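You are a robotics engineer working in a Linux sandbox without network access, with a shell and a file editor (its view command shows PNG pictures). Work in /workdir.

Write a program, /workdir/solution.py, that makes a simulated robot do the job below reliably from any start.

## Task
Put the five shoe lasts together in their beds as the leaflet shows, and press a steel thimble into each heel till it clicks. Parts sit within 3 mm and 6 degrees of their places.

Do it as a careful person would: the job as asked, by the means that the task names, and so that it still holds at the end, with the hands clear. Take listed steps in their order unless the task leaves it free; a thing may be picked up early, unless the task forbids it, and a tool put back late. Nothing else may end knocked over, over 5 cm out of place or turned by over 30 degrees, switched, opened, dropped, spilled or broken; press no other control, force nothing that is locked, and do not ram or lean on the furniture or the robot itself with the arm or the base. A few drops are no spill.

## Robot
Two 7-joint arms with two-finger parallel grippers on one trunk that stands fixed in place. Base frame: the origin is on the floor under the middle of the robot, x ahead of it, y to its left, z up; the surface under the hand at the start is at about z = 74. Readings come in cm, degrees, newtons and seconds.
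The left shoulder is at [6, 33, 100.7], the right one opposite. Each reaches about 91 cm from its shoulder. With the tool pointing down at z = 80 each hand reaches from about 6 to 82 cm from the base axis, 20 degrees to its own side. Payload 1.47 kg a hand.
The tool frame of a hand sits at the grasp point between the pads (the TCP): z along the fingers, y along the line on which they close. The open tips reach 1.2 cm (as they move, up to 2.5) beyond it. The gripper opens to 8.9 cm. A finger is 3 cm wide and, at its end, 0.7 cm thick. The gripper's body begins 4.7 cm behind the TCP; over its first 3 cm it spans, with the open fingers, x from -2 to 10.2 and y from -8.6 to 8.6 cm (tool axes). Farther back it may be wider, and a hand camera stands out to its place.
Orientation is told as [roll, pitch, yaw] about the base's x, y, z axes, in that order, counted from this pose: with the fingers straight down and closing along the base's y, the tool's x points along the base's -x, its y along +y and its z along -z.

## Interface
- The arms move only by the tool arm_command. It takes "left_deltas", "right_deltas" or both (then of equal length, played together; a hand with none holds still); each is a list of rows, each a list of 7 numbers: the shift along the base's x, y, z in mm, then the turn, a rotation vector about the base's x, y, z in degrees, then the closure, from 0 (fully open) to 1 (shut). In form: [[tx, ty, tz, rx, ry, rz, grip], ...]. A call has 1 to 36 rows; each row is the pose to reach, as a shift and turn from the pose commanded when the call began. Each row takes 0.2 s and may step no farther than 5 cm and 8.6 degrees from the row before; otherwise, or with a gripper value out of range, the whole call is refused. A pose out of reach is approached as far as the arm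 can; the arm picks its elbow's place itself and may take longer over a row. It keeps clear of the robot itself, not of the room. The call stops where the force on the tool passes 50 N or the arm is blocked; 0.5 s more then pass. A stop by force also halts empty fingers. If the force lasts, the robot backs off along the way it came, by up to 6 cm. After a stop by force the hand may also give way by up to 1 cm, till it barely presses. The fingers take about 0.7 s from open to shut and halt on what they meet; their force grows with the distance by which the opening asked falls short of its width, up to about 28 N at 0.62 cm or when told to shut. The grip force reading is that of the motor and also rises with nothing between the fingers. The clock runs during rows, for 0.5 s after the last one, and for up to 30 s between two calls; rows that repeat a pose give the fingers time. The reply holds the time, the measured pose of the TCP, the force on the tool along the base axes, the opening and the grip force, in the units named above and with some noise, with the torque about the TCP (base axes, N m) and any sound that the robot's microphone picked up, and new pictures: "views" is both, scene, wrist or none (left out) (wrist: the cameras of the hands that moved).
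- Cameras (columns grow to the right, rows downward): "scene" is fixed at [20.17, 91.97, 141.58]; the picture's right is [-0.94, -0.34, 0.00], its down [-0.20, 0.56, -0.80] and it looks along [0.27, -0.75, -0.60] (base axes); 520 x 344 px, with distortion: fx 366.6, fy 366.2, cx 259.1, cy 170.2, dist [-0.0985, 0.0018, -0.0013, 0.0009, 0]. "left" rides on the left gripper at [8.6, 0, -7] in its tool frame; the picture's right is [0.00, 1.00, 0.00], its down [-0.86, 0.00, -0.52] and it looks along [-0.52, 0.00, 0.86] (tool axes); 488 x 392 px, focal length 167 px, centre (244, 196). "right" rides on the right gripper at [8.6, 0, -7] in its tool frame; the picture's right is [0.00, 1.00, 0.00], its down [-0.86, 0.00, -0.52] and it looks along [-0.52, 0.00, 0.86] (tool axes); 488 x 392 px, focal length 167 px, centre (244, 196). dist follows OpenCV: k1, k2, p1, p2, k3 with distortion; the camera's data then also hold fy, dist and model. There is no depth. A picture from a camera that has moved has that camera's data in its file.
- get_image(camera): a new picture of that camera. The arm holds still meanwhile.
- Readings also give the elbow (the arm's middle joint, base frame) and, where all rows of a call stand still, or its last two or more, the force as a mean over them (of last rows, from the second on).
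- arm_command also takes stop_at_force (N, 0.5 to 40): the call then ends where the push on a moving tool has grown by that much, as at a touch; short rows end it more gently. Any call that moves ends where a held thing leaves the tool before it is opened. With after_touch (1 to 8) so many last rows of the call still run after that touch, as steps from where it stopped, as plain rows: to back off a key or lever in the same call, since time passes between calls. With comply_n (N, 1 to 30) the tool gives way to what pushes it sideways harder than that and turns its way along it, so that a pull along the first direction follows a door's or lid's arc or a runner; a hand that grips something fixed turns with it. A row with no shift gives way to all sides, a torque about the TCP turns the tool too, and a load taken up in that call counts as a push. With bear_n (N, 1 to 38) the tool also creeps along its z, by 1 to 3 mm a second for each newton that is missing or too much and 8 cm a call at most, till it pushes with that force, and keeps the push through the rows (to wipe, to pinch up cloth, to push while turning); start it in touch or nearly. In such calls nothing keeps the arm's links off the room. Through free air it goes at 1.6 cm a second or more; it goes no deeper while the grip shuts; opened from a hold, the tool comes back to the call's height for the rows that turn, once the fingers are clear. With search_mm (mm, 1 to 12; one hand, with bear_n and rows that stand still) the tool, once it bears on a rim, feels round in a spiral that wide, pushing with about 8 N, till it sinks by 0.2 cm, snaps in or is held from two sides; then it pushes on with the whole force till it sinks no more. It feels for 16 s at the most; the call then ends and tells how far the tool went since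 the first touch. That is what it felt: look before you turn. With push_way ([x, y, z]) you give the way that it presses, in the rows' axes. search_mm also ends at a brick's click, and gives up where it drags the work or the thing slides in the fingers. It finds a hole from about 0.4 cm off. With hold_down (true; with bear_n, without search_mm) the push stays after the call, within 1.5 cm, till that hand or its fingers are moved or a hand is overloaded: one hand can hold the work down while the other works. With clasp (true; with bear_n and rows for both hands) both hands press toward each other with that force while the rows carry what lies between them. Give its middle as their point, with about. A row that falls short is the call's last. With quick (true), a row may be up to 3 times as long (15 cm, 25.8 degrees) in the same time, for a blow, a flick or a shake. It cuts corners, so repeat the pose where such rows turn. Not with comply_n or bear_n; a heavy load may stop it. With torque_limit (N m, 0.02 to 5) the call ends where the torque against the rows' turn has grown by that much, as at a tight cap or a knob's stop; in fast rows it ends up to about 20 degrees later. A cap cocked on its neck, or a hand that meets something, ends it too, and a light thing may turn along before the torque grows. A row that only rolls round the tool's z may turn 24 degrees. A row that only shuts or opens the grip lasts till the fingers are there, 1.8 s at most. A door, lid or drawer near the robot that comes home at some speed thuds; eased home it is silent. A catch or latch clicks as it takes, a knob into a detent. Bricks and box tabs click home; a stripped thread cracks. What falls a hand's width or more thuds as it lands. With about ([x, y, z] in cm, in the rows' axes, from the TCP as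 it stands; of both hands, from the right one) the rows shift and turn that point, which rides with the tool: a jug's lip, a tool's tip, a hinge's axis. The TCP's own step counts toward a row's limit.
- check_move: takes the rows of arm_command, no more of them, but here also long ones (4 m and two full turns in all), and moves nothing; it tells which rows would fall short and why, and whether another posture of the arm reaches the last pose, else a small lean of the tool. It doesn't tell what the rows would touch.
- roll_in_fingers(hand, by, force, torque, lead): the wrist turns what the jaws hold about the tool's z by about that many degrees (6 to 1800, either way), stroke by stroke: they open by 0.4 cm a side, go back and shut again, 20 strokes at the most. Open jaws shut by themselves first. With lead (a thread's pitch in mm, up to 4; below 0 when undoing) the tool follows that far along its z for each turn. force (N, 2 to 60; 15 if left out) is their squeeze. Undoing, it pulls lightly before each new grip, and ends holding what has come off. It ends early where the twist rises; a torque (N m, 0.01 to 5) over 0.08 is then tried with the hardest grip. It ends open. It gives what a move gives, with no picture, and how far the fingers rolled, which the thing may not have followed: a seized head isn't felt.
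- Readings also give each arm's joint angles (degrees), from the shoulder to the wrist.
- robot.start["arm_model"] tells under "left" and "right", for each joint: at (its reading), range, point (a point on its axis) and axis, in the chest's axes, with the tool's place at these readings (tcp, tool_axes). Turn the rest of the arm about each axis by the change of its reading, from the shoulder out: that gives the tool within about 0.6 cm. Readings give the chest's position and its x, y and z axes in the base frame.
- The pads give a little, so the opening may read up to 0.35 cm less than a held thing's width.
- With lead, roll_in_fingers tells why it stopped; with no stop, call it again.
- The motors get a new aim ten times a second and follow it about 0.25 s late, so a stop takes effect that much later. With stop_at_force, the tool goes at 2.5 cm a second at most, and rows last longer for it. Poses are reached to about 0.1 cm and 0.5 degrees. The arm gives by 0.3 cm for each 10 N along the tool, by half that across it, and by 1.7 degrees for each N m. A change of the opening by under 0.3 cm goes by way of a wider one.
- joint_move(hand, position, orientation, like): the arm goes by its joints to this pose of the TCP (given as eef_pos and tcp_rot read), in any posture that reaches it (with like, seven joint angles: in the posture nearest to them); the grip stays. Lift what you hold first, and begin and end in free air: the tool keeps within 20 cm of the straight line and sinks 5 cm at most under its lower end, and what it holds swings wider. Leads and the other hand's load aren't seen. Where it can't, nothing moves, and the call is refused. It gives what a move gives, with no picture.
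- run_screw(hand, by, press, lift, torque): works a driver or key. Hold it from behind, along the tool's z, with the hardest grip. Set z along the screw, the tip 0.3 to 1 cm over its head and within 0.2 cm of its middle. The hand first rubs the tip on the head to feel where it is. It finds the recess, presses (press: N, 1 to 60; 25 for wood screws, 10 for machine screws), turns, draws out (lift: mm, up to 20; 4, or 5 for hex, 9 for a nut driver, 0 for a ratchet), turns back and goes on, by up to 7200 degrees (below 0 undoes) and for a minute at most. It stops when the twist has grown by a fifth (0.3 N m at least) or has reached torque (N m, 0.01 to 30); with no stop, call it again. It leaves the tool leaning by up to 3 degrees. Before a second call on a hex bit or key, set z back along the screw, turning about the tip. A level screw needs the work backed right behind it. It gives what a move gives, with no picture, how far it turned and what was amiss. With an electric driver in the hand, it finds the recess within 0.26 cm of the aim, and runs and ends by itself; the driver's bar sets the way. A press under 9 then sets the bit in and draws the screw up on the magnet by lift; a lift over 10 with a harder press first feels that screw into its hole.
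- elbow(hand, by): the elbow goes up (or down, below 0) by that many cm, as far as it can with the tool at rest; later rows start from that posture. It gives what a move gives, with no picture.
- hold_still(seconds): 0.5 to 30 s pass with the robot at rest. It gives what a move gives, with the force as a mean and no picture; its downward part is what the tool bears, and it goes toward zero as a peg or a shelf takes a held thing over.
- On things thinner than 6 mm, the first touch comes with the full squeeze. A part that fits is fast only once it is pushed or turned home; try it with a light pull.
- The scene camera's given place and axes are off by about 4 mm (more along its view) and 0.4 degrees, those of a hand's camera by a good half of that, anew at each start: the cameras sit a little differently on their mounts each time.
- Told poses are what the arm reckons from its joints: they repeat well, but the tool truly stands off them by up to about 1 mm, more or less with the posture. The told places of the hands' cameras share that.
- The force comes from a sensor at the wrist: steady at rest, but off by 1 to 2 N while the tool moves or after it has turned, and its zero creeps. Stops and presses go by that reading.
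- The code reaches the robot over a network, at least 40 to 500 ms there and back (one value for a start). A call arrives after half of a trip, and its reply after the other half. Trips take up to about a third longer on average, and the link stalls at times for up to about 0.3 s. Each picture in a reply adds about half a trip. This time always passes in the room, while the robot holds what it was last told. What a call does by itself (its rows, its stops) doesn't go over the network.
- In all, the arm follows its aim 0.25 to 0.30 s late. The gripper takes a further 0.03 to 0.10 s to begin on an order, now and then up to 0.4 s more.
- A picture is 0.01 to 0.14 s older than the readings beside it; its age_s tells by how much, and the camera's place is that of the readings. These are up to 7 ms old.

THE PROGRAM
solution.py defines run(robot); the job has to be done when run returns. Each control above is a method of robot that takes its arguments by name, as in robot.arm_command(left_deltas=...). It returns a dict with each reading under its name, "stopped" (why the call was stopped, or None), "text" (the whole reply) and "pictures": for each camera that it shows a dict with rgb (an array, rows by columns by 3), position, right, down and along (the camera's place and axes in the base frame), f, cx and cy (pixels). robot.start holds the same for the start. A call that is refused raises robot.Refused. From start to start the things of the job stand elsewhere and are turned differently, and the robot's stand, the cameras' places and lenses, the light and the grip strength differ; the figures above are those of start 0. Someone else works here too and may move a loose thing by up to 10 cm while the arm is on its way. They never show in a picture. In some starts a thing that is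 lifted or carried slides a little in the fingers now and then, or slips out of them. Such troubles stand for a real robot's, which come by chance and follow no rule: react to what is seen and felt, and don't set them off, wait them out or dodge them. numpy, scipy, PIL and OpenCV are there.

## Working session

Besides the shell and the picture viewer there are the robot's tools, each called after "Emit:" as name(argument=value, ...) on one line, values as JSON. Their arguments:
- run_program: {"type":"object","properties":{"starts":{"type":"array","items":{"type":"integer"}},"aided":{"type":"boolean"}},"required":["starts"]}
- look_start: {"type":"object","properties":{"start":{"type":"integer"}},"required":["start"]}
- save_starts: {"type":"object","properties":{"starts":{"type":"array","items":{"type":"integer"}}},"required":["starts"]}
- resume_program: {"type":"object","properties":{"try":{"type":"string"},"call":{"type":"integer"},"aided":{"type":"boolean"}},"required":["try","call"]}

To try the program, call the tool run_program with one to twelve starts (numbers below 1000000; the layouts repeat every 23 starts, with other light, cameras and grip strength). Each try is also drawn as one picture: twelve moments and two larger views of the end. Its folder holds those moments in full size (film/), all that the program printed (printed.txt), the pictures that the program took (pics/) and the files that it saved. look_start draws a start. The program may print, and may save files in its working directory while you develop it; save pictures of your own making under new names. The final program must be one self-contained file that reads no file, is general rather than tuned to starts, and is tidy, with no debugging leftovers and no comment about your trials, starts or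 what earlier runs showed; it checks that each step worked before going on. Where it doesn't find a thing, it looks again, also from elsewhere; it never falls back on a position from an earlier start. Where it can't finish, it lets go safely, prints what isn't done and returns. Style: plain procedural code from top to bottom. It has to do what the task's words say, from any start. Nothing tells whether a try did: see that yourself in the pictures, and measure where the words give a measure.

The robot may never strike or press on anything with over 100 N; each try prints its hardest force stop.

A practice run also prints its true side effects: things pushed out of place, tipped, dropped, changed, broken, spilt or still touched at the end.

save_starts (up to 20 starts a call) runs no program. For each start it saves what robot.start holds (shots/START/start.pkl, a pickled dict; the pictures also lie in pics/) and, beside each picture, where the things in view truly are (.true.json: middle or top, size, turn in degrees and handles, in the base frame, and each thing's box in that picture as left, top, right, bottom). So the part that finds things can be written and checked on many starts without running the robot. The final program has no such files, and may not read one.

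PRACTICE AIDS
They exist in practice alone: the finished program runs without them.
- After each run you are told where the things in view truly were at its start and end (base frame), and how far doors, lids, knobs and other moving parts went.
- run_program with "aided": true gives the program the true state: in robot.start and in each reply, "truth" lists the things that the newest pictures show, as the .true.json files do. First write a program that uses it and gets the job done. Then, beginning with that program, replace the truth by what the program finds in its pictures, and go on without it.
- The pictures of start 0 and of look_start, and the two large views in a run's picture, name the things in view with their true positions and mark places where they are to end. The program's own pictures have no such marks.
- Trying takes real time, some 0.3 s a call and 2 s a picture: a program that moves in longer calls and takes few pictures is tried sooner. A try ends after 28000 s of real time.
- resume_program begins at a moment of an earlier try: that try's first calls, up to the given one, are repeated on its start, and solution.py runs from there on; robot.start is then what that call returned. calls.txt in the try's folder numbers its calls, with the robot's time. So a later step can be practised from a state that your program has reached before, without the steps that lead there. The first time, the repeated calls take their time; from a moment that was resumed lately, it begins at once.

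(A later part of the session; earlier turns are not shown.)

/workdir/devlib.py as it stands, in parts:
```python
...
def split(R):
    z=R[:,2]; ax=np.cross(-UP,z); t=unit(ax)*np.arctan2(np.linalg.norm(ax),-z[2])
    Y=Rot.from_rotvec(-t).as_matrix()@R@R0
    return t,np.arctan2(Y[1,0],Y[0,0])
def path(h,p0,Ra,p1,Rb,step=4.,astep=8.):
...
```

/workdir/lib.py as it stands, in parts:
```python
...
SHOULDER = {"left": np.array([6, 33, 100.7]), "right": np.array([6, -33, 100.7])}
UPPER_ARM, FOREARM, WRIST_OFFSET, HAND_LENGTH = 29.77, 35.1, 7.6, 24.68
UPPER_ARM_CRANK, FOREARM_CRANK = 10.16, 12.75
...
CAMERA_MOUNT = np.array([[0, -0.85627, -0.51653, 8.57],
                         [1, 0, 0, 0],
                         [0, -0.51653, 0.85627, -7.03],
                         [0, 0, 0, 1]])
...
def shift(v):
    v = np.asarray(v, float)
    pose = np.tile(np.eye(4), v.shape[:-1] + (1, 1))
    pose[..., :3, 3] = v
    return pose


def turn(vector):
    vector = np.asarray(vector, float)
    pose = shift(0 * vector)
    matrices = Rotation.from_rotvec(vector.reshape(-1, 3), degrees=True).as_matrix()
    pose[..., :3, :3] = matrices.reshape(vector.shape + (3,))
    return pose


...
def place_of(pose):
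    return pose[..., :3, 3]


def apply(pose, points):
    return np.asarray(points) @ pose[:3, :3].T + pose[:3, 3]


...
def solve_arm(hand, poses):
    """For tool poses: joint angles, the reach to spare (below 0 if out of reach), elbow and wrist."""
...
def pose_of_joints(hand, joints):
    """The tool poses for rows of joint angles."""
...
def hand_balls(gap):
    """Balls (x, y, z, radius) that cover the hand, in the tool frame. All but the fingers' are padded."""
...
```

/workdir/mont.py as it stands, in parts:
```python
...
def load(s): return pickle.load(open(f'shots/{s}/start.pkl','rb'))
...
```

Emit:
run_program(starts=[135,136,137,138,139,140,141,142,143,144,145,146])

```text
start 135: the program ran to its end; ended at 873 s after 452 calls; force stops 0; side effects: none; picture: runs/035_start135/film.png
truly, at the start (base frame, cm): yellow last forepart middle [63.3, 30.5, 76.7], turned -85.0 degrees; yellow last heel middle [55.7, -27.0, 76.8], turned 132.0 degrees; green last forepart middle [49.1, 25.1, 76.7], turned 150.0 degrees; green last heel middle [79.9, -3.2, 76.8], turned -156.0 degrees; orange last forepart middle [60.5, 50.5, 76.7], turned 75.0 degrees; orange last heel middle [68.8, -34.0, 76.8], turned -101.0 degrees; blue last forepart middle [76.2, 30.7, 76.7], turned -100.0 degrees; blue last heel middle [75.2, -22.3, 76.8], turned 129.0 degrees; red last forepart middle [45.9, 37.6, 76.7], turned -89.0 degrees; red last heel middle [58.3, -36.9, 76.8], turned 17.0 degrees; steel thimble middle [76.4, 3.6, 75.4], turned 3.0 degrees; steel thimble middle [53.1, -19.9, 75.4], turned 140.0 degrees; steel thimble middle [45.2, -16.8, 75.4], turned -68.0 degrees; steel thimble middle [67.6, -23.1, 75.4], turned 20.0 degrees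; steel thimble middle [43.0, 7.5, 75.4], turned 142.0 degrees; thimble block middle [47.5, 3.0, 74.8], turned -90.0 degrees
truly, at the end (base frame, cm): yellow last forepart middle [66.0, 17.8, 77.9], turned -90.0 degrees; yellow last heel middle [59.2, 17.9, 78.0], turned -90.0 degrees; green last forepart middle [66.3, 10.4, 77.9], turned -90.0 degrees; green last heel middle [59.2, 10.5, 78.0], turned -90.0 degrees; orange last forepart middle [66.8, 3.0, 77.9], turned -90.0 degrees; orange last heel middle [59.4, 3.1, 78.0], turned -90.0 degrees; blue last forepart middle [67.2, -4.4, 77.9], turned -90.0 degrees; blue last heel middle [59.4, -4.3, 78.0], turned -89.0 degrees; red last forepart middle [67.7, -11.8, 77.9], turned -90.0 degrees; red last heel middle [59.6, -11.7, 78.0], turned -89.0 degrees; steel thimble middle [58.7, 10.4, 79.7], turned -149.0 degrees; steel thimble middle [58.6, -4.5, 79.7], turned 172.0 degrees; steel thimble middle [58.7, 3.0, 79.7], turned 89.0 degrees; steel thimble middle [58.7, -11.8, 79.7], turned -129.0 degrees; steel thimble middle [58.8, 17.8, 79.7], turned 143.0 degrees
All five lasts are together in their beds, each with its thimble clicked in.

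start 136: the program ran to its end; ended at 1190 s after 625 calls; force stops 0; side effects: none; picture: runs/035_start136/film.png
truly, at the start (base frame, cm): yellow last forepart middle [80.7, 34.4, 76.7], turned 12.0 degrees; yellow last heel middle [51.9, -10.9, 76.8], turned -87.0 degrees; green last forepart middle [52.2, 54.2, 76.7], turned -167.0 degrees; green last heel middle [68.2, -22.9, 76.8], turned 44.0 degrees; orange last forepart middle [88.0, 49.7, 76.7], turned 25.0 degrees; orange last heel middle [57.2, -24.7, 76.8], turned 78.0 degrees; blue last forepart middle [52.4, 39.7, 76.7], turned -43.0 degrees; blue last heel middle [85.9, -20.6, 76.8], turned 139.0 degrees; red last forepart middle [68.7, 46.2, 76.7], turned 56.0 degrees; red last heel middle [53.4, -33.8, 76.8], turned 162.0 degrees; steel thimble middle [57.3, 31.5, 75.4], turned -18.0 degrees; steel thimble middle [53.5, 26.6, 75.4], turned -175.0 degrees; steel thimble middle [68.4, 35.0, 75.4], turned -78.0 degrees; steel thimble middle [57.9, 16.7, 75.4], turned -67.0 degrees; steel thimble middle [57.6, -3.1, 75.4], turned -72.0 degrees; thimble block middle [52.5, 8.0, 74.8], turned -90.0 degrees
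truly, at the end (base frame, cm): yellow last forepart middle [70.9, 22.8, 77.9], turned -90.0 degrees; yellow last heel middle [64.1, 22.9, 78.0], turned -90.0 degrees; green last forepart middle [71.4, 15.4, 77.9], turned -90.0 degrees; green last heel middle [64.3, 15.5, 78.0], turned -90.0 degrees; orange last forepart middle [71.9, 8.0, 77.9], turned -91.0 degrees; orange last heel middle [64.4, 8.2, 78.0], turned -91.0 degrees; blue last forepart middle [72.3, 0.6, 77.9], turned -89.0 degrees; blue last heel middle [64.5, 0.6, 78.0], turned -89.0 degrees; red last forepart middle [72.8, -6.8, 77.9], turned -90.0 degrees; red last heel middle [64.7, -6.7, 78.0], turned -90.0 degrees; steel thimble middle [63.8, 15.4, 79.7], turned -144.0 degrees; steel thimble middle [63.8, 8.1, 79.7], turned -81.0 degrees; steel thimble middle [63.8, 22.8, 79.7], turned 135.0 degrees; steel thimble middle [63.8, 0.5, 79.7], turned 30.0 degrees
At 158 s a thing slipped out of the fingers.
At 276 s a thing slipped out of the fingers.
At 349 s a thing slipped out of the fingers.
At 498 s a thing slipped out of the fingers.
At 566 s a thing slipped out of the fingers.
All five lasts are together in their beds, each with its thimble clicked in.

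start 137: the program ran to its end; ended at 701 s after 439 calls; force stops 0; side effects: none; picture: runs/035_start137/film.png
truly, at the start (base frame, cm): yellow last forepart middle [65.0, 33.2, 76.7], turned 176.0 degrees; yellow last heel middle [63.5, -25.3, 76.8], turned -88.0 degrees; green last forepart middle [50.1, 22.3, 76.7], turned -78.0 degrees; green last heel middle [50.6, -35.1, 76.8], turned 87.0 degrees; orange last forepart middle [44.3, 43.5, 76.7], turned -99.0 degrees; orange last heel middle [71.7, -0.8, 76.8], turned -136.0 degrees; blue last forepart middle [78.9, 24.7, 76.7], turned -176.0 degrees; blue last heel middle [43.6, -24.9, 76.8], turned -46.0 degrees; red last forepart middle [43.1, 31.8, 76.7], turned -101.0 degrees; red last heel middle [67.3, -34.2, 76.8], turned 170.0 degrees; steel thimble middle [45.3, 15.9, 75.4], turned 31.0 degrees; steel thimble middle [69.4, -9.2, 75.4], turned 134.0 degrees; steel thimble middle [37.1, 7.3, 75.4], turned -176.0 degrees; steel thimble middle [38.5, 14.4, 75.4], turned -67.0 degrees; steel thimble middle [54.8, -29.3, 75.4], turned -80.0 degrees; thimble block middle [42.5, -2.0, 74.8], turned -90.0 degrees
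truly, at the end (base frame, cm): yellow last forepart middle [60.9, 12.8, 77.9], turned -90.0 degrees; yellow last heel middle [54.1, 13.0, 78.0], turned -90.0 degrees; green last forepart middle [61.4, 5.4, 77.9], turned -90.0 degrees; green last heel middle [54.3, 5.5, 78.0], turned -90.0 degrees; orange last forepart middle [61.8, -2.0, 77.9], turned -90.0 degrees; orange last heel middle [54.4, -1.9, 78.0], turned -90.0 degrees; blue last forepart middle [62.3, -9.4, 77.9], turned -90.0 degrees; blue last heel middle [54.5, -9.3, 78.0], turned -90.0 degrees; red last forepart middle [62.7, -16.8, 77.9], turned -90.0 degrees; red last heel middle [54.6, -16.7, 78.0], turned -90.0 degrees; steel thimble middle [53.7, 12.9, 79.7], turned -177.0 degrees; steel thimble middle [53.8, -9.4, 79.7], turned -75.0 degrees; steel thimble middle [53.8, -2.0, 79.7], turned -159.0 degrees; steel thimble middle [53.8, 5.4, 79.7], turned 90.0 degrees; steel thimble middle [53.7, -16.8, 79.7], turned 152.0 degrees; cream jar middle [44.5, 54.5, 75.5], turned -90.0 degrees
All five lasts are together in their beds, each with its thimble clicked in.

start 138: the program ran to its end; ended at 665 s after 427 calls; force stops 0; side effects: none; picture: runs/035_start138/film.png
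truly, at the start (base frame, cm): yellow last forepart middle [74.2, 13.6, 76.7], turned -166.0 degrees; yellow last heel middle [64.8, -33.2, 76.8], turned 83.0 degrees; green last forepart middle [41.8, 48.5, 76.7], turned -148.0 degrees; green last heel middle [44.4, -25.2, 76.8], turned 121.0 degrees; orange last forepart middle [64.1, 49.5, 76.7], turned 71.0 degrees; orange last heel middle [80.5, -32.3, 76.8], turned 159.0 degrees; blue last forepart middle [57.4, 27.6, 76.7], turned -168.0 degrees; blue last heel middle [67.4, -21.8, 76.8], turned -171.0 degrees; red last forepart middle [60.2, 38.5, 76.7], turned -79.0 degrees; red last heel middle [53.8, -24.2, 76.8], turned 83.0 degrees; steel thimble middle [38.8, -1.5, 74.7], turned 96.0 degrees; steel thimble middle [39.2, 32.2, 75.4], turned 155.0 degrees; steel thimble middle [37.4, -6.0, 75.4], turned -29.0 degrees; steel thimble middle [40.2, 26.3, 75.4], turned -5.0 degrees; steel thimble middle [42.1, 15.9, 75.4], turned 168.0 degrees; thimble block middle [43.7, -2.5, 74.8], turned -88.0 degrees
truly, at the end (base frame, cm): yellow last forepart middle [61.0, 17.8, 77.9], turned -90.0 degrees; yellow last heel middle [54.2, 17.9, 78.0], turned -90.0 degrees; green last forepart middle [61.4, 10.4, 77.9], turned -90.0 degrees; green last heel middle [54.2, 10.5, 78.0], turned -90.0 degrees; orange last forepart middle [61.8, 3.1, 77.9], turned -90.0 degrees; orange last heel middle [54.4, 3.1, 78.0], turned -90.0 degrees; blue last forepart middle [62.4, -4.4, 77.9], turned -90.0 degrees; blue last heel middle [54.6, -4.3, 78.0], turned -90.0 degrees; red last forepart middle [62.9, -11.8, 77.9], turned -90.0 degrees; red last heel middle [54.8, -11.7, 78.0], turned -90.0 degrees; steel thimble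 middle [53.8, -11.8, 79.7], turned 135.0 degrees; steel thimble middle [53.8, -4.4, 79.7], turned 62.0 degrees; steel thimble middle [53.7, 10.4, 79.7], turned 104.0 degrees; steel thimble middle [53.7, 3.0, 79.7], turned -21.0 degrees; cream jar middle [44.5, 59.5, 75.5], turned -90.0 degrees
All five lasts are together in their beds, each with its thimble clicked in.

start 139: the program ran to its end; ended at 791 s after 444 calls; force stops 0; side effects: none; picture: runs/035_start139/film.png
truly, at the start (base frame, cm): yellow last forepart middle [81.2, 30.9, 76.7], turned 11.0 degrees; yellow last heel middle [57.1, -37.5, 76.8], turned 174.0 degrees; green last forepart middle [46.1, 12.2, 76.7], turned -147.0 degrees; green last heel middle [64.9, -37.6, 76.8], turned -105.0 degrees; orange last forepart middle [61.7, 32.2, 76.7], turned -4.0 degrees; orange last heel middle [79.1, -21.1, 76.8], turned -44.0 degrees; blue last forepart middle [74.3, 16.5, 76.7], turned 30.0 degrees; blue last heel middle [45.1, -25.5, 76.8], turned -103.0 degrees; red last forepart middle [51.0, 26.7, 76.7], turned -95.0 degrees; red last heel middle [74.5, -33.5, 76.8], turned -33.0 degrees; steel thimble middle [50.5, -11.9, 75.4], turned 31.0 degrees; steel thimble middle [45.4, 20.1, 75.4], turned 58.0 degrees; steel thimble middle [41.6, 21.7, 75.4], turned 19.0 degrees; steel thimble middle [45.8, -32.9, 75.4], turned -152.0 degrees; steel thimble middle [50.2, -48.5, 75.4], turned 15.0 degrees; thimble block middle [47.5, -7.0, 74.8], turned -90.0 degrees
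truly, at the end (base frame, cm): yellow last forepart middle [65.8, 7.9, 77.9], turned -90.0 degrees; yellow last heel middle [59.1, 8.0, 78.0], turned -90.0 degrees; green last forepart middle [66.3, 0.4, 77.9], turned -90.0 degrees; green last heel middle [59.2, 0.5, 78.0], turned -90.0 degrees; orange last forepart middle [66.8, -7.0, 77.9], turned -90.0 degrees; orange last heel middle [59.4, -6.9, 78.0], turned -90.0 degrees; blue last forepart middle [67.4, -14.3, 77.9], turned -90.0 degrees; blue last heel middle [59.6, -14.3, 78.0], turned -90.0 degrees; red last forepart middle [67.8, -21.7, 77.9], turned -90.0 degrees; red last heel middle [59.7, -21.6, 78.0], turned -90.0 degrees; steel thimble middle [58.7, -7.0, 79.7], turned 16.0 degrees; steel thimble middle [58.7, 0.4, 79.7], turned 54.0 degrees; steel thimble middle [58.7, 7.9, 79.7], turned -134.0 degrees; steel thimble middle [58.9, -14.4, 79.7], turned 108.0 degrees; steel thimble middle [58.7, -21.7, 79.7], turned -105.0 degrees
All five lasts are together in their beds, each with its thimble clicked in.

start 140: the program ran to its end; ended at 701 s after 434 calls; force stops 0; side effects: none; picture: runs/035_start140/film.png
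truly, at the start (base frame, cm): yellow last forepart middle [66.8, 37.2, 76.7], turned 124.0 degrees; yellow last heel middle [79.2, -5.2, 76.8], turned 139.0 degrees; green last forepart middle [50.8, 23.2, 76.7], turned -81.0 degrees; green last heel middle [70.4, -30.7, 76.8], turned 63.0 degrees; orange last forepart middle [55.5, 42.1, 76.7], turned -159.0 degrees; orange last heel middle [58.1, -28.3, 76.8], turned -8.0 degrees; blue last forepart middle [66.1, 24.2, 76.7], turned -74.0 degrees; blue last heel middle [80.8, -32.8, 76.8], turned 123.0 degrees; red last forepart middle [41.6, 34.8, 76.7], turned 72.0 degrees; red last heel middle [55.8, -40.1, 76.8], turned 96.0 degrees; steel thimble middle [74.7, 10.5, 75.4], turned 57.0 degrees; steel thimble middle [49.1, 16.4, 75.4], turned 131.0 degrees; steel thimble middle [79.2, 14.6, 75.4], turned 11.0 degrees; steel thimble middle [41.9, 0.2, 75.4], turned -58.0 degrees; steel thimble middle [42.5, -20.5, 75.4], turned -106.0 degrees; thimble block middle [47.5, -2.0, 74.8], turned -90.0 degrees
truly, at the end (base frame, cm): yellow last forepart middle [65.9, 12.8, 77.9], turned -90.0 degrees; yellow last heel middle [59.2, 12.9, 78.0], turned -91.0 degrees; green last forepart middle [66.4, 5.5, 77.9], turned -90.0 degrees; green last heel middle [59.4, 5.6, 78.0], turned -90.0 degrees; orange last forepart middle [66.9, -2.0, 77.9], turned -90.0 degrees; orange last heel middle [59.5, -1.9, 78.0], turned -90.0 degrees; blue last forepart middle [67.4, -9.4, 77.9], turned -90.0 degrees; blue last heel middle [59.7, -9.2, 78.0], turned -90.0 degrees; red last forepart middle [67.9, -16.7, 77.9], turned -90.0 degrees; red last heel middle [59.8, -16.6, 78.0], turned -90.0 degrees; steel thimble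 middle [58.8, -2.0, 79.7], turned -158.0 degrees; steel thimble middle [58.8, 12.9, 79.7], turned 144.0 degrees; steel thimble middle [58.9, 5.5, 79.7], turned -60.0 degrees; steel thimble middle [58.9, -9.3, 79.7], turned 104.0 degrees; steel thimble middle [58.9, -16.7, 79.7], turned -45.0 degrees
All five lasts are together in their beds, each with its thimble clicked in.

start 141: the program ran to its end; ended at 835 s after 462 calls; force stops 0; side effects: none; picture: runs/035_start141/film.png
truly, at the start (base frame, cm): yellow last forepart middle [74.9, 53.3, 76.7], turned -78.0 degrees; yellow last heel middle [85.5, -1.5, 76.8], turned -27.0 degrees; green last forepart middle [54.0, 32.5, 76.7], turned -108.0 degrees; green last heel middle [49.1, -9.8, 76.8], turned -17.0 degrees; orange last forepart middle [59.5, 45.5, 76.7], turned 90.0 degrees; orange last heel middle [54.8, -18.9, 76.8], turned 21.0 degrees; blue last forepart middle [68.8, 34.9, 76.7], turned 2.0 degrees; blue last heel middle [73.0, -16.1, 76.8], turned 130.0 degrees; red last forepart middle [83.1, 39.3, 76.7], turned 86.0 degrees; red last heel middle [75.8, -27.2, 76.8], turned 18.0 degrees; steel thimble middle [47.8, 1.6, 75.4], turned 70.0 degrees; steel thimble middle [83.2, 6.5, 75.4], turned -175.0 degrees; steel thimble middle [45.7, 19.5, 75.4], turned -166.0 degrees; steel thimble middle [48.6, 26.0, 75.4], turned -95.0 degrees; steel thimble middle [47.2, 8.1, 75.4], turned -16.0 degrees; thimble block middle [52.5, 8.0, 74.8], turned -90.0 degrees
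truly, at the end (base frame, cm): yellow last forepart middle [70.9, 22.8, 77.9], turned -89.0 degrees; yellow last heel middle [64.1, 22.8, 78.0], turned -89.0 degrees; green last forepart middle [71.4, 15.4, 77.9], turned -90.0 degrees; green last heel middle [64.3, 15.4, 78.0], turned -90.0 degrees; orange last forepart middle [71.9, 8.0, 77.9], turned -91.0 degrees; orange last heel middle [64.4, 8.1, 78.0], turned -91.0 degrees; blue last forepart middle [72.4, 0.6, 77.9], turned -90.0 degrees; blue last heel middle [64.6, 0.8, 78.0], turned -90.0 degrees; red last forepart middle [72.8, -6.8, 77.9], turned -90.0 degrees; red last heel middle [64.7, -6.7, 78.0], turned -90.0 degrees; steel thimble middle [63.8, 0.6, 79.7], turned -170.0 degrees; steel thimble middle [63.8, 15.3, 79.7], turned 45.0 degrees; steel thimble middle [63.7, 22.7, 79.7], turned -138.0 degrees; steel thimble middle [63.8, 8.0, 79.7], turned -69.0 degrees
All five lasts are together in their beds, each with its thimble clicked in.

start 142: the program ran to its end; ended at 682 s after 454 calls; force stops 0; side effects: none; picture: runs/035_start142/film.png
truly, at the start (base frame, cm): yellow last forepart middle [60.7, 42.4, 76.7], turned 163.0 degrees; yellow last heel middle [56.8, -23.4, 76.8], turned -100.0 degrees; green last forepart middle [37.6, 32.4, 76.7], turned 168.0 degrees; green last heel middle [70.8, -29.2, 76.8], turned 101.0 degrees; orange last forepart middle [48.4, 41.6, 76.7], turned -131.0 degrees; orange last heel middle [55.2, -36.0, 76.8], turned -34.0 degrees; blue last forepart middle [65.2, 28.2, 76.7], turned -82.0 degrees; blue last heel middle [73.4, 7.2, 76.8], turned 85.0 degrees; red last forepart middle [50.3, 30.2, 76.7], turned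 -79.0 degrees; red last heel middle [39.4, -22.4, 76.8], turned -49.0 degrees; steel thimble middle [37.4, -8.0, 75.4], turned -79.0 degrees; steel thimble middle [49.6, -19.6, 75.4], turned -71.0 degrees; steel thimble middle [48.4, -27.8, 75.4], turned 38.0 degrees; steel thimble middle [56.4, -28.7, 75.4], turned 158.0 degrees; steel thimble middle [68.2, -19.0, 75.4], turned 160.0 degrees; thimble block middle [42.5, 3.0, 74.8], turned -90.0 degrees
truly, at the end (base frame, cm): yellow last forepart middle [60.9, 17.8, 77.9], turned -90.0 degrees; yellow last heel middle [54.2, 17.9, 78.0], turned -90.0 degrees; green last forepart middle [61.4, 10.5, 77.9], turned -91.0 degrees; green last heel middle [54.2, 10.6, 78.0], turned -89.0 degrees; orange last forepart middle [61.8, 3.1, 77.9], turned -90.0 degrees; orange last heel middle [54.3, 3.1, 78.0], turned -89.0 degrees; blue last forepart middle [62.4, -4.4, 77.9], turned -90.0 degrees; blue last heel middle [54.6, -4.3, 78.0], turned -90.0 degrees; red last forepart middle [62.8, -11.8, 77.9], turned -90.0 degrees; red last heel middle [54.7, -11.6, 78.0], turned -91.0 degrees; steel thimble middle [53.7, 3.0, 79.7], turned -76.0 degrees; steel thimble middle [53.8, -4.4, 79.7], turned 80.0 degrees; steel thimble middle [53.7, -11.7, 79.7], turned 32.0 degrees; cream jar middle [44.5, 59.5, 75.5], turned -90.0 degrees
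At 250 s a thing slipped out of the fingers.
All five lasts are together in their beds, each with its thimble clicked in.

start 143: the program ran to its end; ended at 1023 s after 646 calls; force stops 0; side effects: pressed on wallx- with the arm or base; picture: runs/035_start143/film.png
truly, at the start (base frame, cm): yellow last forepart middle [76.6, 47.6, 76.7], turned -52.0 degrees; yellow last heel middle [53.6, -13.7, 76.8], turned -149.0 degrees; green last forepart middle [54.9, 27.7, 76.7], turned -132.0 degrees; green last heel middle [89.3, -17.1, 76.8], turned -115.0 degrees; orange last forepart middle [53.5, 51.5, 76.7], turned 172.0 degrees; orange last heel middle [83.5, -3.8, 76.8], turned 118.0 degrees; blue last forepart middle [77.3, 34.4, 76.7], turned -46.0 degrees; blue last heel middle [66.1, -18.0, 76.8], turned -21.0 degrees; red last forepart middle [53.1, 39.8, 76.7], turned -105.0 degrees; red last heel middle [71.2, -31.0, 76.8], turned -125.0 degrees; steel thimble middle [83.4, 15.1, 75.4], turned 56.0 degrees; steel thimble middle [63.0, 33.6, 75.4], turned 173.0 degrees; steel thimble middle [46.8, 0.5, 75.4], turned -108.0 degrees; steel thimble middle [56.6, 14.6, 74.7], turned 78.0 degrees; steel thimble middle [47.0, 20.2, 75.4], turned -3.0 degrees; thimble block middle [52.5, 8.0, 74.8], turned -90.0 degrees
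truly, at the end (base frame, cm): yellow last forepart middle [71.0, 22.8, 77.9], turned -89.0 degrees; yellow last heel middle [64.2, 22.8, 78.0], turned -89.0 degrees; green last forepart middle [71.3, 15.4, 77.9], turned -90.0 degrees; green last heel middle [64.2, 15.6, 78.0], turned -91.0 degrees; orange last forepart middle [71.8, 8.0, 77.9], turned -90.0 degrees; orange last heel middle [64.4, 8.1, 78.0], turned -90.0 degrees; blue last forepart middle [72.4, 0.6, 77.9], turned -90.0 degrees; blue last heel middle [64.6, 0.7, 78.0], turned -90.0 degrees; red last forepart middle [72.7, -6.7, 77.9], turned -90.0 degrees; red last heel middle [64.6, -6.7, 78.0], turned -89.0 degrees; steel thimble middle [63.8, 0.6, 79.7], turned -113.0 degrees; steel thimble middle [63.7, -6.8, 79.7], turned 34.0 degrees
All five lasts are together in their beds, each with its thimble clicked in.

start 144: the program ran to its end; ended at 796 s after 462 calls; force stops 0; side effects: none; picture: runs/035_start144/film.png
truly, at the start (base frame, cm): yellow last forepart middle [58.9, 24.1, 76.7], turned -88.0 degrees; yellow last heel middle [52.8, -33.0, 76.8], turned -30.0 degrees; green last forepart middle [46.1, 22.3, 76.7], turned -30.0 degrees; green last heel middle [75.0, -40.0, 76.8], turned -150.0 degrees; orange last forepart middle [67.5, 39.4, 76.7], turned 177.0 degrees; orange last heel middle [47.3, -46.5, 76.8], turned 168.0 degrees; blue last forepart middle [72.9, 22.2, 76.7], turned 62.0 degrees; blue last heel middle [63.5, -33.8, 76.8], turned 57.0 degrees; red last forepart middle [48.8, 38.9, 76.7], turned 66.0 degrees; red last heel middle [65.4, -45.5, 76.8], turned -60.0 degrees; steel thimble middle [53.6, 17.7, 75.4], turned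 -139.0 degrees; steel thimble middle [52.3, 5.8, 75.4], turned 164.0 degrees; steel thimble middle [43.1, -22.3, 75.4], turned 48.0 degrees; steel thimble middle [44.3, 10.0, 75.4], turned -146.0 degrees; steel thimble middle [77.8, -5.5, 75.4], turned 93.0 degrees; thimble block middle [47.5, -7.0, 74.8], turned -90.0 degrees
truly, at the end (base frame, cm): yellow last forepart middle [65.9, 7.9, 77.9], turned -91.0 degrees; yellow last heel middle [59.1, 8.0, 78.0], turned -90.0 degrees; green last forepart middle [66.4, 0.4, 77.9], turned -89.0 degrees; green last heel middle [59.3, 0.4, 78.0], turned -90.0 degrees; orange last forepart middle [66.8, -7.0, 77.9], turned -90.0 degrees; orange last heel middle [59.4, -7.0, 78.0], turned -89.0 degrees; blue last forepart middle [67.4, -14.3, 77.9], turned -90.0 degrees; blue last heel middle [59.7, -14.3, 78.0], turned -90.0 degrees; red last forepart middle [67.8, -21.8, 77.9], turned -90.0 degrees; red last heel middle [59.7, -21.7, 78.0], turned -90.0 degrees; steel thimble middle [58.7, 7.9, 79.7], turned -127.0 degrees; steel thimble middle [58.7, -7.1, 79.7], turned -61.0 degrees; steel thimble middle [58.8, -21.8, 79.7], turned 100.0 degrees; steel thimble middle [58.8, 0.3, 79.7], turned -142.0 degrees; steel thimble middle [58.9, -14.4, 79.7], turned -144.0 degrees
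All five lasts are together in their beds, each with its thimble clicked in.

start 145: the program ran to its end; ended at 632 s after 441 calls; force stops 0; side effects: none; picture: runs/035_start145/film.png
truly, at the start (base frame, cm): yellow last forepart middle [72.6, 46.0, 76.7], turned 15.0 degrees; yellow last heel middle [72.3, -11.5, 76.8], turned 180.0 degrees; green last forepart middle [42.9, 30.7, 76.7], turned -138.0 degrees; green last heel middle [68.3, -23.9, 76.8], turned 75.0 degrees; orange last forepart middle [42.6, 44.5, 76.7], turned -121.0 degrees; orange last heel middle [73.6, 2.2, 76.8], turned -69.0 degrees; blue last forepart middle [56.1, 33.6, 76.7], turned -86.0 degrees; blue last heel middle [42.1, -17.5, 76.8], turned -5.0 degrees; red last forepart middle [56.2, 46.8, 76.7], turned -83.0 degrees; red last heel middle [53.2, -29.4, 76.8], turned 146.0 degrees; steel thimble middle [74.6, 28.3, 75.4], turned -135.0 degrees; steel thimble middle [37.6, 11.0, 75.4], turned 39.0 degrees; steel thimble middle [44.3, -10.2, 75.4], turned 0.0 degrees; steel thimble middle [40.4, -7.4, 75.4], turned 175.0 degrees; steel thimble middle [65.5, -14.5, 75.4], turned -158.0 degrees; thimble block middle [42.5, 8.0, 74.8], turned -90.0 degrees
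truly, at the end (base frame, cm): yellow last forepart middle [60.9, 22.8, 77.9], turned -90.0 degrees; yellow last heel middle [54.1, 22.8, 78.0], turned -90.0 degrees; green last forepart middle [61.4, 15.4, 77.9], turned -90.0 degrees; green last heel middle [54.2, 15.5, 78.0], turned -90.0 degrees; orange last forepart middle [61.8, 8.0, 77.9], turned -91.0 degrees; orange last heel middle [54.4, 8.2, 78.0], turned -91.0 degrees; blue last forepart middle [62.3, 0.7, 77.9], turned -90.0 degrees; blue last heel middle [54.5, 0.8, 78.0], turned -91.0 degrees; red last forepart middle [62.9, -6.8, 77.9], turned -90.0 degrees; red last heel middle [54.7, -6.6, 78.0], turned -90.0 degrees; steel thimble middle [53.7, 22.7, 79.7], turned -165.0 degrees; steel thimble middle [53.7, 15.4, 79.7], turned 43.0 degrees; steel thimble middle [53.7, 0.7, 79.7], turned 30.0 degrees; steel thimble middle [53.7, 8.2, 79.7], turned -165.0 degrees; steel thimble middle [53.8, -6.7, 79.7], turned -142.0 degrees; cream jar middle [44.5, 64.5, 75.5], turned -90.0 degrees
All five lasts are together in their beds, each with its thimble clicked in.

start 146: the program ran to its end; ended at 817 s after 465 calls; force stops 0; side effects: none; picture: runs/035_start146/film.png
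truly, at the start (base frame, cm): yellow last forepart middle [61.3, 36.2, 76.7], turned 92.0 degrees; yellow last heel middle [69.3, -20.3, 76.8], turned -102.0 degrees; green last forepart middle [64.8, 54.7, 76.7], turned 5.0 degrees; green last heel middle [61.2, -31.0, 76.8], turned 48.0 degrees; orange last forepart middle [48.7, 52.0, 76.7], turned -63.0 degrees; orange last heel middle [71.4, -29.3, 76.8], turned 53.0 degrees; blue last forepart middle [78.9, 44.0, 76.7], turned -76.0 degrees; blue last heel middle [56.7, -19.6, 76.8], turned -115.0 degrees; red last forepart middle [47.7, 37.5, 76.7], turned -106.0 degrees; red last heel middle [46.4, -19.1, 76.8], turned 149.0 degrees; steel thimble middle [47.3, 23.8, 75.4], turned -16.0 degrees; steel thimble middle [50.6, 30.6, 75.4], turned -45.0 degrees; steel thimble middle [75.0, 22.3, 75.4], turned 148.0 degrees; steel thimble middle [43.0, 23.8, 75.4], turned -37.0 degrees; steel thimble middle [50.7, -10.2, 75.4], turned -30.0 degrees; thimble block middle [47.5, 8.0, 74.8], turned -90.0 degrees
truly, at the end (base frame, cm): yellow last forepart middle [65.9, 22.9, 77.9], turned -90.0 degrees; yellow last heel middle [59.1, 22.9, 78.0], turned -90.0 degrees; green last forepart middle [66.4, 15.5, 77.9], turned -90.0 degrees; green last heel middle [59.4, 15.6, 78.0], turned -90.0 degrees; orange last forepart middle [66.8, 8.0, 77.9], turned -90.0 degrees; orange last heel middle [59.4, 8.2, 78.0], turned -90.0 degrees; blue last forepart middle [67.3, 0.6, 77.9], turned -90.0 degrees; blue last heel middle [59.5, 0.7, 78.0], turned -90.0 degrees; red last forepart middle [67.8, -6.8, 77.9], turned -90.0 degrees; red last heel middle [59.7, -6.7, 78.0], turned -90.0 degrees; steel thimble middle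 [58.9, 15.5, 79.7], turned -15.0 degrees; steel thimble middle [58.8, 22.8, 79.7], turned 75.0 degrees; steel thimble middle [58.8, 8.1, 79.7], turned 166.0 degrees
All five lasts are together in their beds, each with its thimble clicked in.
```

```bash
cd /workdir && cat > /tmp/q.py <<'E'
import sys;sys.path.insert(0,'.')
import glob,json
from lib import *
np.set_printoptions(precision=0,suppress=True,linewidth=200)
d=sys.argv[1]
fs=sorted(glob.glob(f'runs/{d}/pics/*.json'),key=lambda p:int(p.split('/')[-1].split('_')[0]))
fs=[f for f in fs if not f.split('/')[-1].startswith('000')]
calls=[l.split() for l in open(f'runs/{d}/calls.txt')];G=[c for c in calls if c[3]=='get_image']
print(len(fs),len(G))
last=None
for f,c in zip(fs,G):
    j=json.load(open(f));h=f.split('_')[-1][:-5]
    if h!='right': continue
    C=shift(j['position']);C[:3,:3]=np.array([j['right'],j['down'],j['along']]).T
    T=C@np.linalg.inv(CAMERA_MOUNT);q,sp,e,w=solve_arm(h,T)
    b=apply(T,hand_balls(8)[:,:3])[:,1]-hand_balls(8)[:,3]
    if min(b.min(),e[1]-10.5,w[1]-8)<float(sys.argv[2]): print(c[0],c[1],f.split('/')[-1],place_of(T),q,'sp%.0f'%sp,'e',e,'w',w,'hand %.0f'%b.min())
t=[float(c[1]) for c in calls]
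print([(c[0],c[1],c[3],round(b-a,1)) for c,a,b in zip(calls[1:],t,t[1:]) if c[3]=='joint_move' and b-a>6])
E
python3 /tmp/q.py 035_start143 -42.7
```

```text
184 184
10 14.2 012_right.json [ 54. -34.  91.] [ -1.   5.   0. 120.   0.  55. -91.] sp21 e [ 14. -33. 129.] w [ 46. -34. 116.] hand -41
12 17.0 014_right.json [ 75. -36.  91.] [ -2.  51.   0.  50.   0.  79. -92.] sp1 e [ 32. -34. 115.] w [ 67. -35. 116.] hand -43
272 433.3 310_right.json [ 53. -23.  84.] [  -5.   39.    0.   89.   34.   93. -147.] sp10 e [ 29. -35. 120.] w [ 60. -38. 105.] hand -44
277 444.0 315_right.json [ 56. -25.  81.] [  -7.   47.    0.   81.   33.   93. -148.] sp8 e [ 31. -36. 117.] w [ 62. -40. 101.] hand -46
280 447.1 318_right.json [ 54. -25.  84.] [   2.   19.    0.  113.   21.   58. -131.] sp19 e [ 21. -32. 127.] w [ 51. -31. 109.] hand -37
325 520.3 366_right.json [ 72. -31.  84.] [ 1. 44.  0. 73. -0. 62. 36.] sp6 e [ 30. -32. 118.] w [ 64. -32. 109.] hand -39
327 524.3 368_right.json [ 72. -31.  77.] [ 1. 50.  0. 75. -0. 55. 37.] sp6 e [ 32. -32. 116.] w [ 64. -32. 102.] hand -39
331 528.2 372_right.json [ 72. -31.  80.] [ 1. 48.  0. 75. -0. 57. 37.] sp6 e [ 31. -32. 116.] w [ 64. -32. 104.] hand -39
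539 842.0 589_right.json [ 54. -34.  91.] [ -1.   5.   0. 120.  -0.  55. -90.] sp21 e [ 14. -33. 129.] w [ 46. -33. 116.] hand -41
541 844.7 591_right.json [ 75. -36.  91.] [ -2.  51.   0.  50.  -0.  79. -93.] sp1 e [ 32. -34. 115.] w [ 67. -35. 116.] hand -43
561 874.1 612_right.json [ 37. -15.  88.] [ 30. -14.   0. 147.  -0.  47. 120.] sp34 e [  4. -34. 130.] w [ 30. -19. 113.] hand -27
[('548', '862.1', 'joint_move', 11.0), ('572', '915.2', 'joint_move', 24.6)]
```

View /workdir/runs/035_start143/film.png

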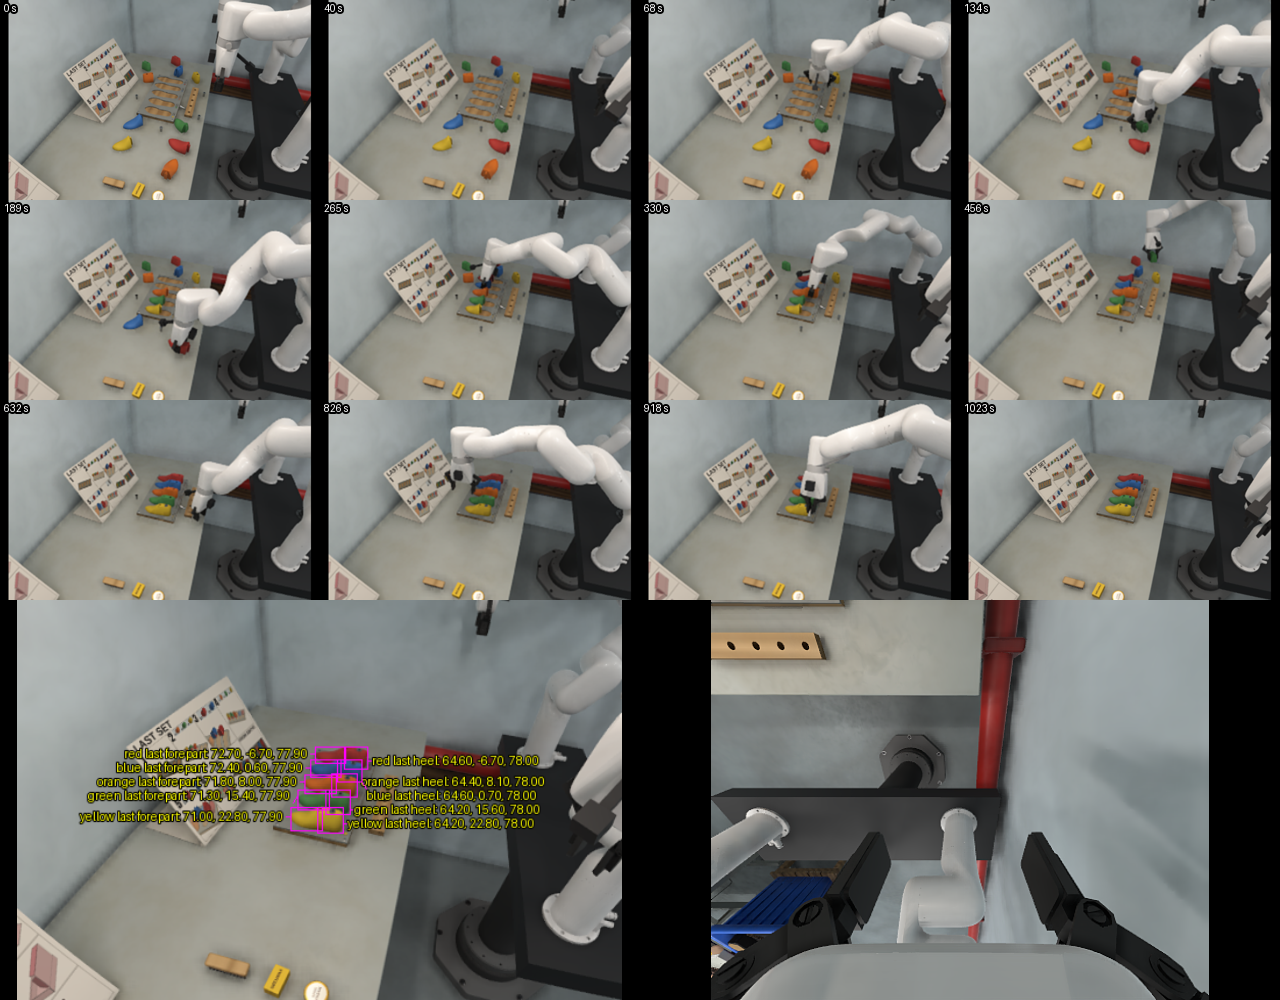

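```bash
cd /workdir && sed -n 268,281p runs/035_start143/calls.txt | tr '\n' ';'; cat > solution.py <<'E'
def run(robot):
    r=robot.hold_still(seconds=0.5)
    print(robot.start.get("stopped"),{k:v for k,v in r.items() if k.startswith("right")})
E
```

```text
268 427.3 s arm_command;269 429.0 s joint_move;270 430.9 s joint_move;271 433.2 s joint_move;272 433.3 s get_image;273 436.8 s arm_command;274 440.0 s arm_command;275 441.0 s arm_command;276 443.9 s arm_command;277 444.0 s get_image;278 445.5 s arm_command;279 447.0 s joint_move;280 447.1 s get_image;281 451.0 s arm_command;
```

Emit:
resume_program(try="035_start143", call=275)

```text
start 143: the program ran to its end; ended at 442 s after 1 calls; force stops 0; side effects: none; picture: runs/036_start143/film.png
truly, at the start (base frame, cm): yellow last forepart middle [76.6, 47.6, 76.7], turned -52.0 degrees; yellow last heel middle [53.6, -13.7, 76.8], turned -149.0 degrees; green last forepart middle [54.9, 27.7, 76.7], turned -132.0 degrees; green last heel middle [89.3, -17.1, 76.8], turned -115.0 degrees; orange last forepart middle [53.5, 51.5, 76.7], turned 172.0 degrees; orange last heel middle [83.5, -3.8, 76.8], turned 118.0 degrees; blue last forepart middle [77.3, 34.4, 76.7], turned -46.0 degrees; blue last heel middle [66.1, -18.0, 76.8], turned -21.0 degrees; red last forepart middle [53.1, 39.8, 76.7], turned -105.0 degrees; red last heel middle [71.2, -31.0, 76.8], turned -125.0 degrees; steel thimble middle [83.4, 15.1, 75.4], turned 56.0 degrees; steel thimble middle [63.0, 33.6, 75.4], turned 173.0 degrees; steel thimble middle [46.8, 0.5, 75.4], turned -108.0 degrees; steel thimble middle [56.6, 14.6, 74.7], turned 78.0 degrees; steel thimble middle [47.0, 20.2, 75.4],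 turned -3.0 degrees; thimble block middle [52.5, 8.0, 74.8], turned -90.0 degrees
truly, at the end (base frame, cm): yellow last forepart middle [70.7, 22.8, 77.9], turned -90.0 degrees; yellow last heel middle [53.6, -13.7, 76.8], turned -149.0 degrees; green last forepart middle [71.2, 15.4, 77.9], turned -90.0 degrees; green last heel middle [53.1, -23.2, 76.8], turned 31.0 degrees; orange last forepart middle [71.8, 8.0, 77.9], turned -90.0 degrees; orange last heel middle [64.3, 8.1, 78.0], turned -91.0 degrees; blue last forepart middle [72.1, 0.6, 77.9], turned -89.0 degrees; blue last heel middle [66.1, -18.0, 76.8], turned -21.0 degrees; red last forepart middle [72.5, -6.8, 77.9], turned -90.0 degrees; red last heel middle [71.2, -31.0, 76.8], turned -125.0 degrees; steel thimble middle [83.4, 15.1, 75.4], turned 56.0 degrees; steel thimble middle [63.0, 33.6, 75.4], turned 173.0 degrees; steel thimble middle [46.8, 0.5, 75.4], turned -108.0 degrees; steel thimble middle [56.6, 14.6, 74.7], turned 78.0 degrees; steel thimble middle [47.0, 20.2, 75.4], turned -3.0 degrees; thimble block middle [52.5, 8.0, 74.8], turned -90.0 degrees
None {'right_eef_pos': [53.33, -23.24, 77.48], 'right_tcp_rot': [0.8, 51.6, -49.9], 'right_contact_force': [0.1, 0.0, -0.3], 'right_mean force': [0.15, -0.01, -0.15], 'right_ft_torque': [0.03, 0.04, 0.01], 'right_finger_gap': 5.24, 'right_finger_force': 0.0, 'right_joint angles': [-6.4, 46.2, 2.1, 89.9, 33.3, 85.4, -149.7], 'right_elbow': [30.61, -35.6, 117.2]}
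```

Emit:
resume_program(try="035_start143", call=276)

```text
start 143: the program ran to its end; ended at 445 s after 1 calls; force stops 0; side effects: pressed on wallx- with the arm or base; picture: runs/037_start143/film.png
truly, at the start (base frame, cm): yellow last forepart middle [76.6, 47.6, 76.7], turned -52.0 degrees; yellow last heel middle [53.6, -13.7, 76.8], turned -149.0 degrees; green last forepart middle [54.9, 27.7, 76.7], turned -132.0 degrees; green last heel middle [89.3, -17.1, 76.8], turned -115.0 degrees; orange last forepart middle [53.5, 51.5, 76.7], turned 172.0 degrees; orange last heel middle [83.5, -3.8, 76.8], turned 118.0 degrees; blue last forepart middle [77.3, 34.4, 76.7], turned -46.0 degrees; blue last heel middle [66.1, -18.0, 76.8], turned -21.0 degrees; red last forepart middle [53.1, 39.8, 76.7], turned -105.0 degrees; red last heel middle [71.2, -31.0, 76.8], turned -125.0 degrees; steel thimble middle [83.4, 15.1, 75.4], turned 56.0 degrees; steel thimble middle [63.0, 33.6, 75.4], turned 173.0 degrees; steel thimble middle [46.8, 0.5, 75.4], turned -108.0 degrees; steel thimble middle [56.6, 14.6, 74.7], turned 78.0 degrees; steel thimble middle [47.0, 20.2, 75.4], turned -3.0 degrees; thimble block middle [52.5, 8.0, 74.8], turned -90.0 degrees
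truly, at the end (base frame, cm): yellow last forepart middle [70.7, 22.8, 77.9], turned -90.0 degrees; yellow last heel middle [53.6, -13.7, 76.8], turned -149.0 degrees; green last forepart middle [71.2, 15.4, 77.9], turned -90.0 degrees; green last heel middle [53.1, -23.2, 76.8], turned 31.0 degrees; orange last forepart middle [71.8, 8.0, 77.9], turned -90.0 degrees; orange last heel middle [64.3, 8.1, 78.0], turned -91.0 degrees; blue last forepart middle [72.1, 0.6, 77.9], turned -89.0 degrees; blue last heel middle [66.1, -18.0, 76.8], turned -21.0 degrees; red last forepart middle [72.5, -6.8, 77.9], turned -90.0 degrees; red last heel middle [71.2, -31.0, 76.8], turned -125.0 degrees; steel thimble middle [83.4, 15.1, 75.4], turned 56.0 degrees; steel thimble middle [63.0, 33.6, 75.4], turned 173.0 degrees; steel thimble middle [46.8, 0.5, 75.4], turned -108.0 degrees; steel thimble middle [56.6, 14.6, 74.7], turned 78.0 degrees; steel thimble middle [47.0, 20.2, 75.4], turned -3.0 degrees; thimble block middle [52.5, 8.0, 74.8], turned -90.0 degrees
stopped in row 8 (right hand): the arm was blocked (forearm on something outside); the commanded pose is now the measured one {'right_eef_pos': [56.05, -25.68, 81.25], 'right_tcp_rot': [1.4, 51.2, -48.4], 'right_contact_force': [-0.1, 0.0, 0.0], 'right_mean force': [-0.06, 0.03, -0.16], 'right_ft_torque': [0.01, -0.01, -0.02], 'right_finger_gap': 5.24, 'right_finger_force': 0.2, 'right_joint angles': [-4.0, 48.0, -4.5, 79.5, 34.8, 95.1, -149.8], 'right_elbow': [31.2, -35.19, 116.4]}
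```

```bash
cd /workdir && cp final_035.py solution.py && python3 - <<'E'
import sys;sys.path.insert(0,'.')
from lib import *
np.set_printoptions(precision=2,suppress=True)
for q in ([-6.4, 46.2, 2.1, 89.9, 33.3, 85.4, -149.7],[-4.0, 48.0, -4.5, 79.5, 34.8, 95.1, -149.8]):
    T=pose_of_joints('right',q);q=np.array(q)
    W=(shift(SHOULDER['right']) @ turn(q[0] * Z) @ turn(q[1] * Y) @ turn(q[2] * Z)@ shift(apply(turn(UPPER_ARM_CRANK * Y), UPPER_ARM * Z)) @ turn(q[3] * Y)@ shift(apply(turn(-FOREARM_CRANK * Y), FOREARM * Z)))
    print(place_of(T),'wrist',place_of(W),'model',solve_arm('right',T)[2:],'root',apply(T,-HAND_LENGTH*Z))
E
grep -n "move_by(\|move_to(\|send(" src/[c-g]_*.py; grep -n "arm_clearance\| clearance(" src/*.py | cut -c1-170
```

```text
[ 53.31 -23.25  77.48] wrist [ 59.91 -37.59  97.91] model (array([ 30.7 , -35.07, 117.19]), array([ 59.96, -37.51,  97.95])) root [ 65.49 -38.28  92.8 ]
[ 56.09 -25.76  81.25] wrist [ 62.74 -39.92 101.8 ] model (array([ 31.06, -36.13, 116.47]), array([ 62.66, -40.08, 101.71])) root [ 68.39 -40.52  96.74]
src/g_survey.py:28:            move_to(job, hand, pose, speed=15)
src/g_survey.py:56:            move_by(job, hand, (ahead, SIDE[hand] * aside, TABLE + 32) - place_of(tool_pose(job, hand)))
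src/b_arm.py:119:def arm_clearance(solids, elbow, wrist):
src/b_arm.py:123:def clearance(solids, hand, poses, gap, load=None):
src/b_arm.py:124:    return np.minimum(hand_clearance(solids, poses, gap, load), arm_clearance(solids, *solve_arm(hand, poses)[2:]))
src/f_plan.py:54:    usable = (spare > 0) & (np.ptp(joints[..., 6], axis=-1) < 60) & (arm_clearance(solids, elbow, wrist).min(-1) > 0.5)
src/g_survey.py:21:        if solve_arm(hand, pose)[1] < 0 or clearance(solids, hand, pose[None], finger_gap(job, hand))[0] < 1:
src/g_survey.py:26:                    and clearance(solids, hand, line, finger_gap(job, hand)).min() > 1)
```

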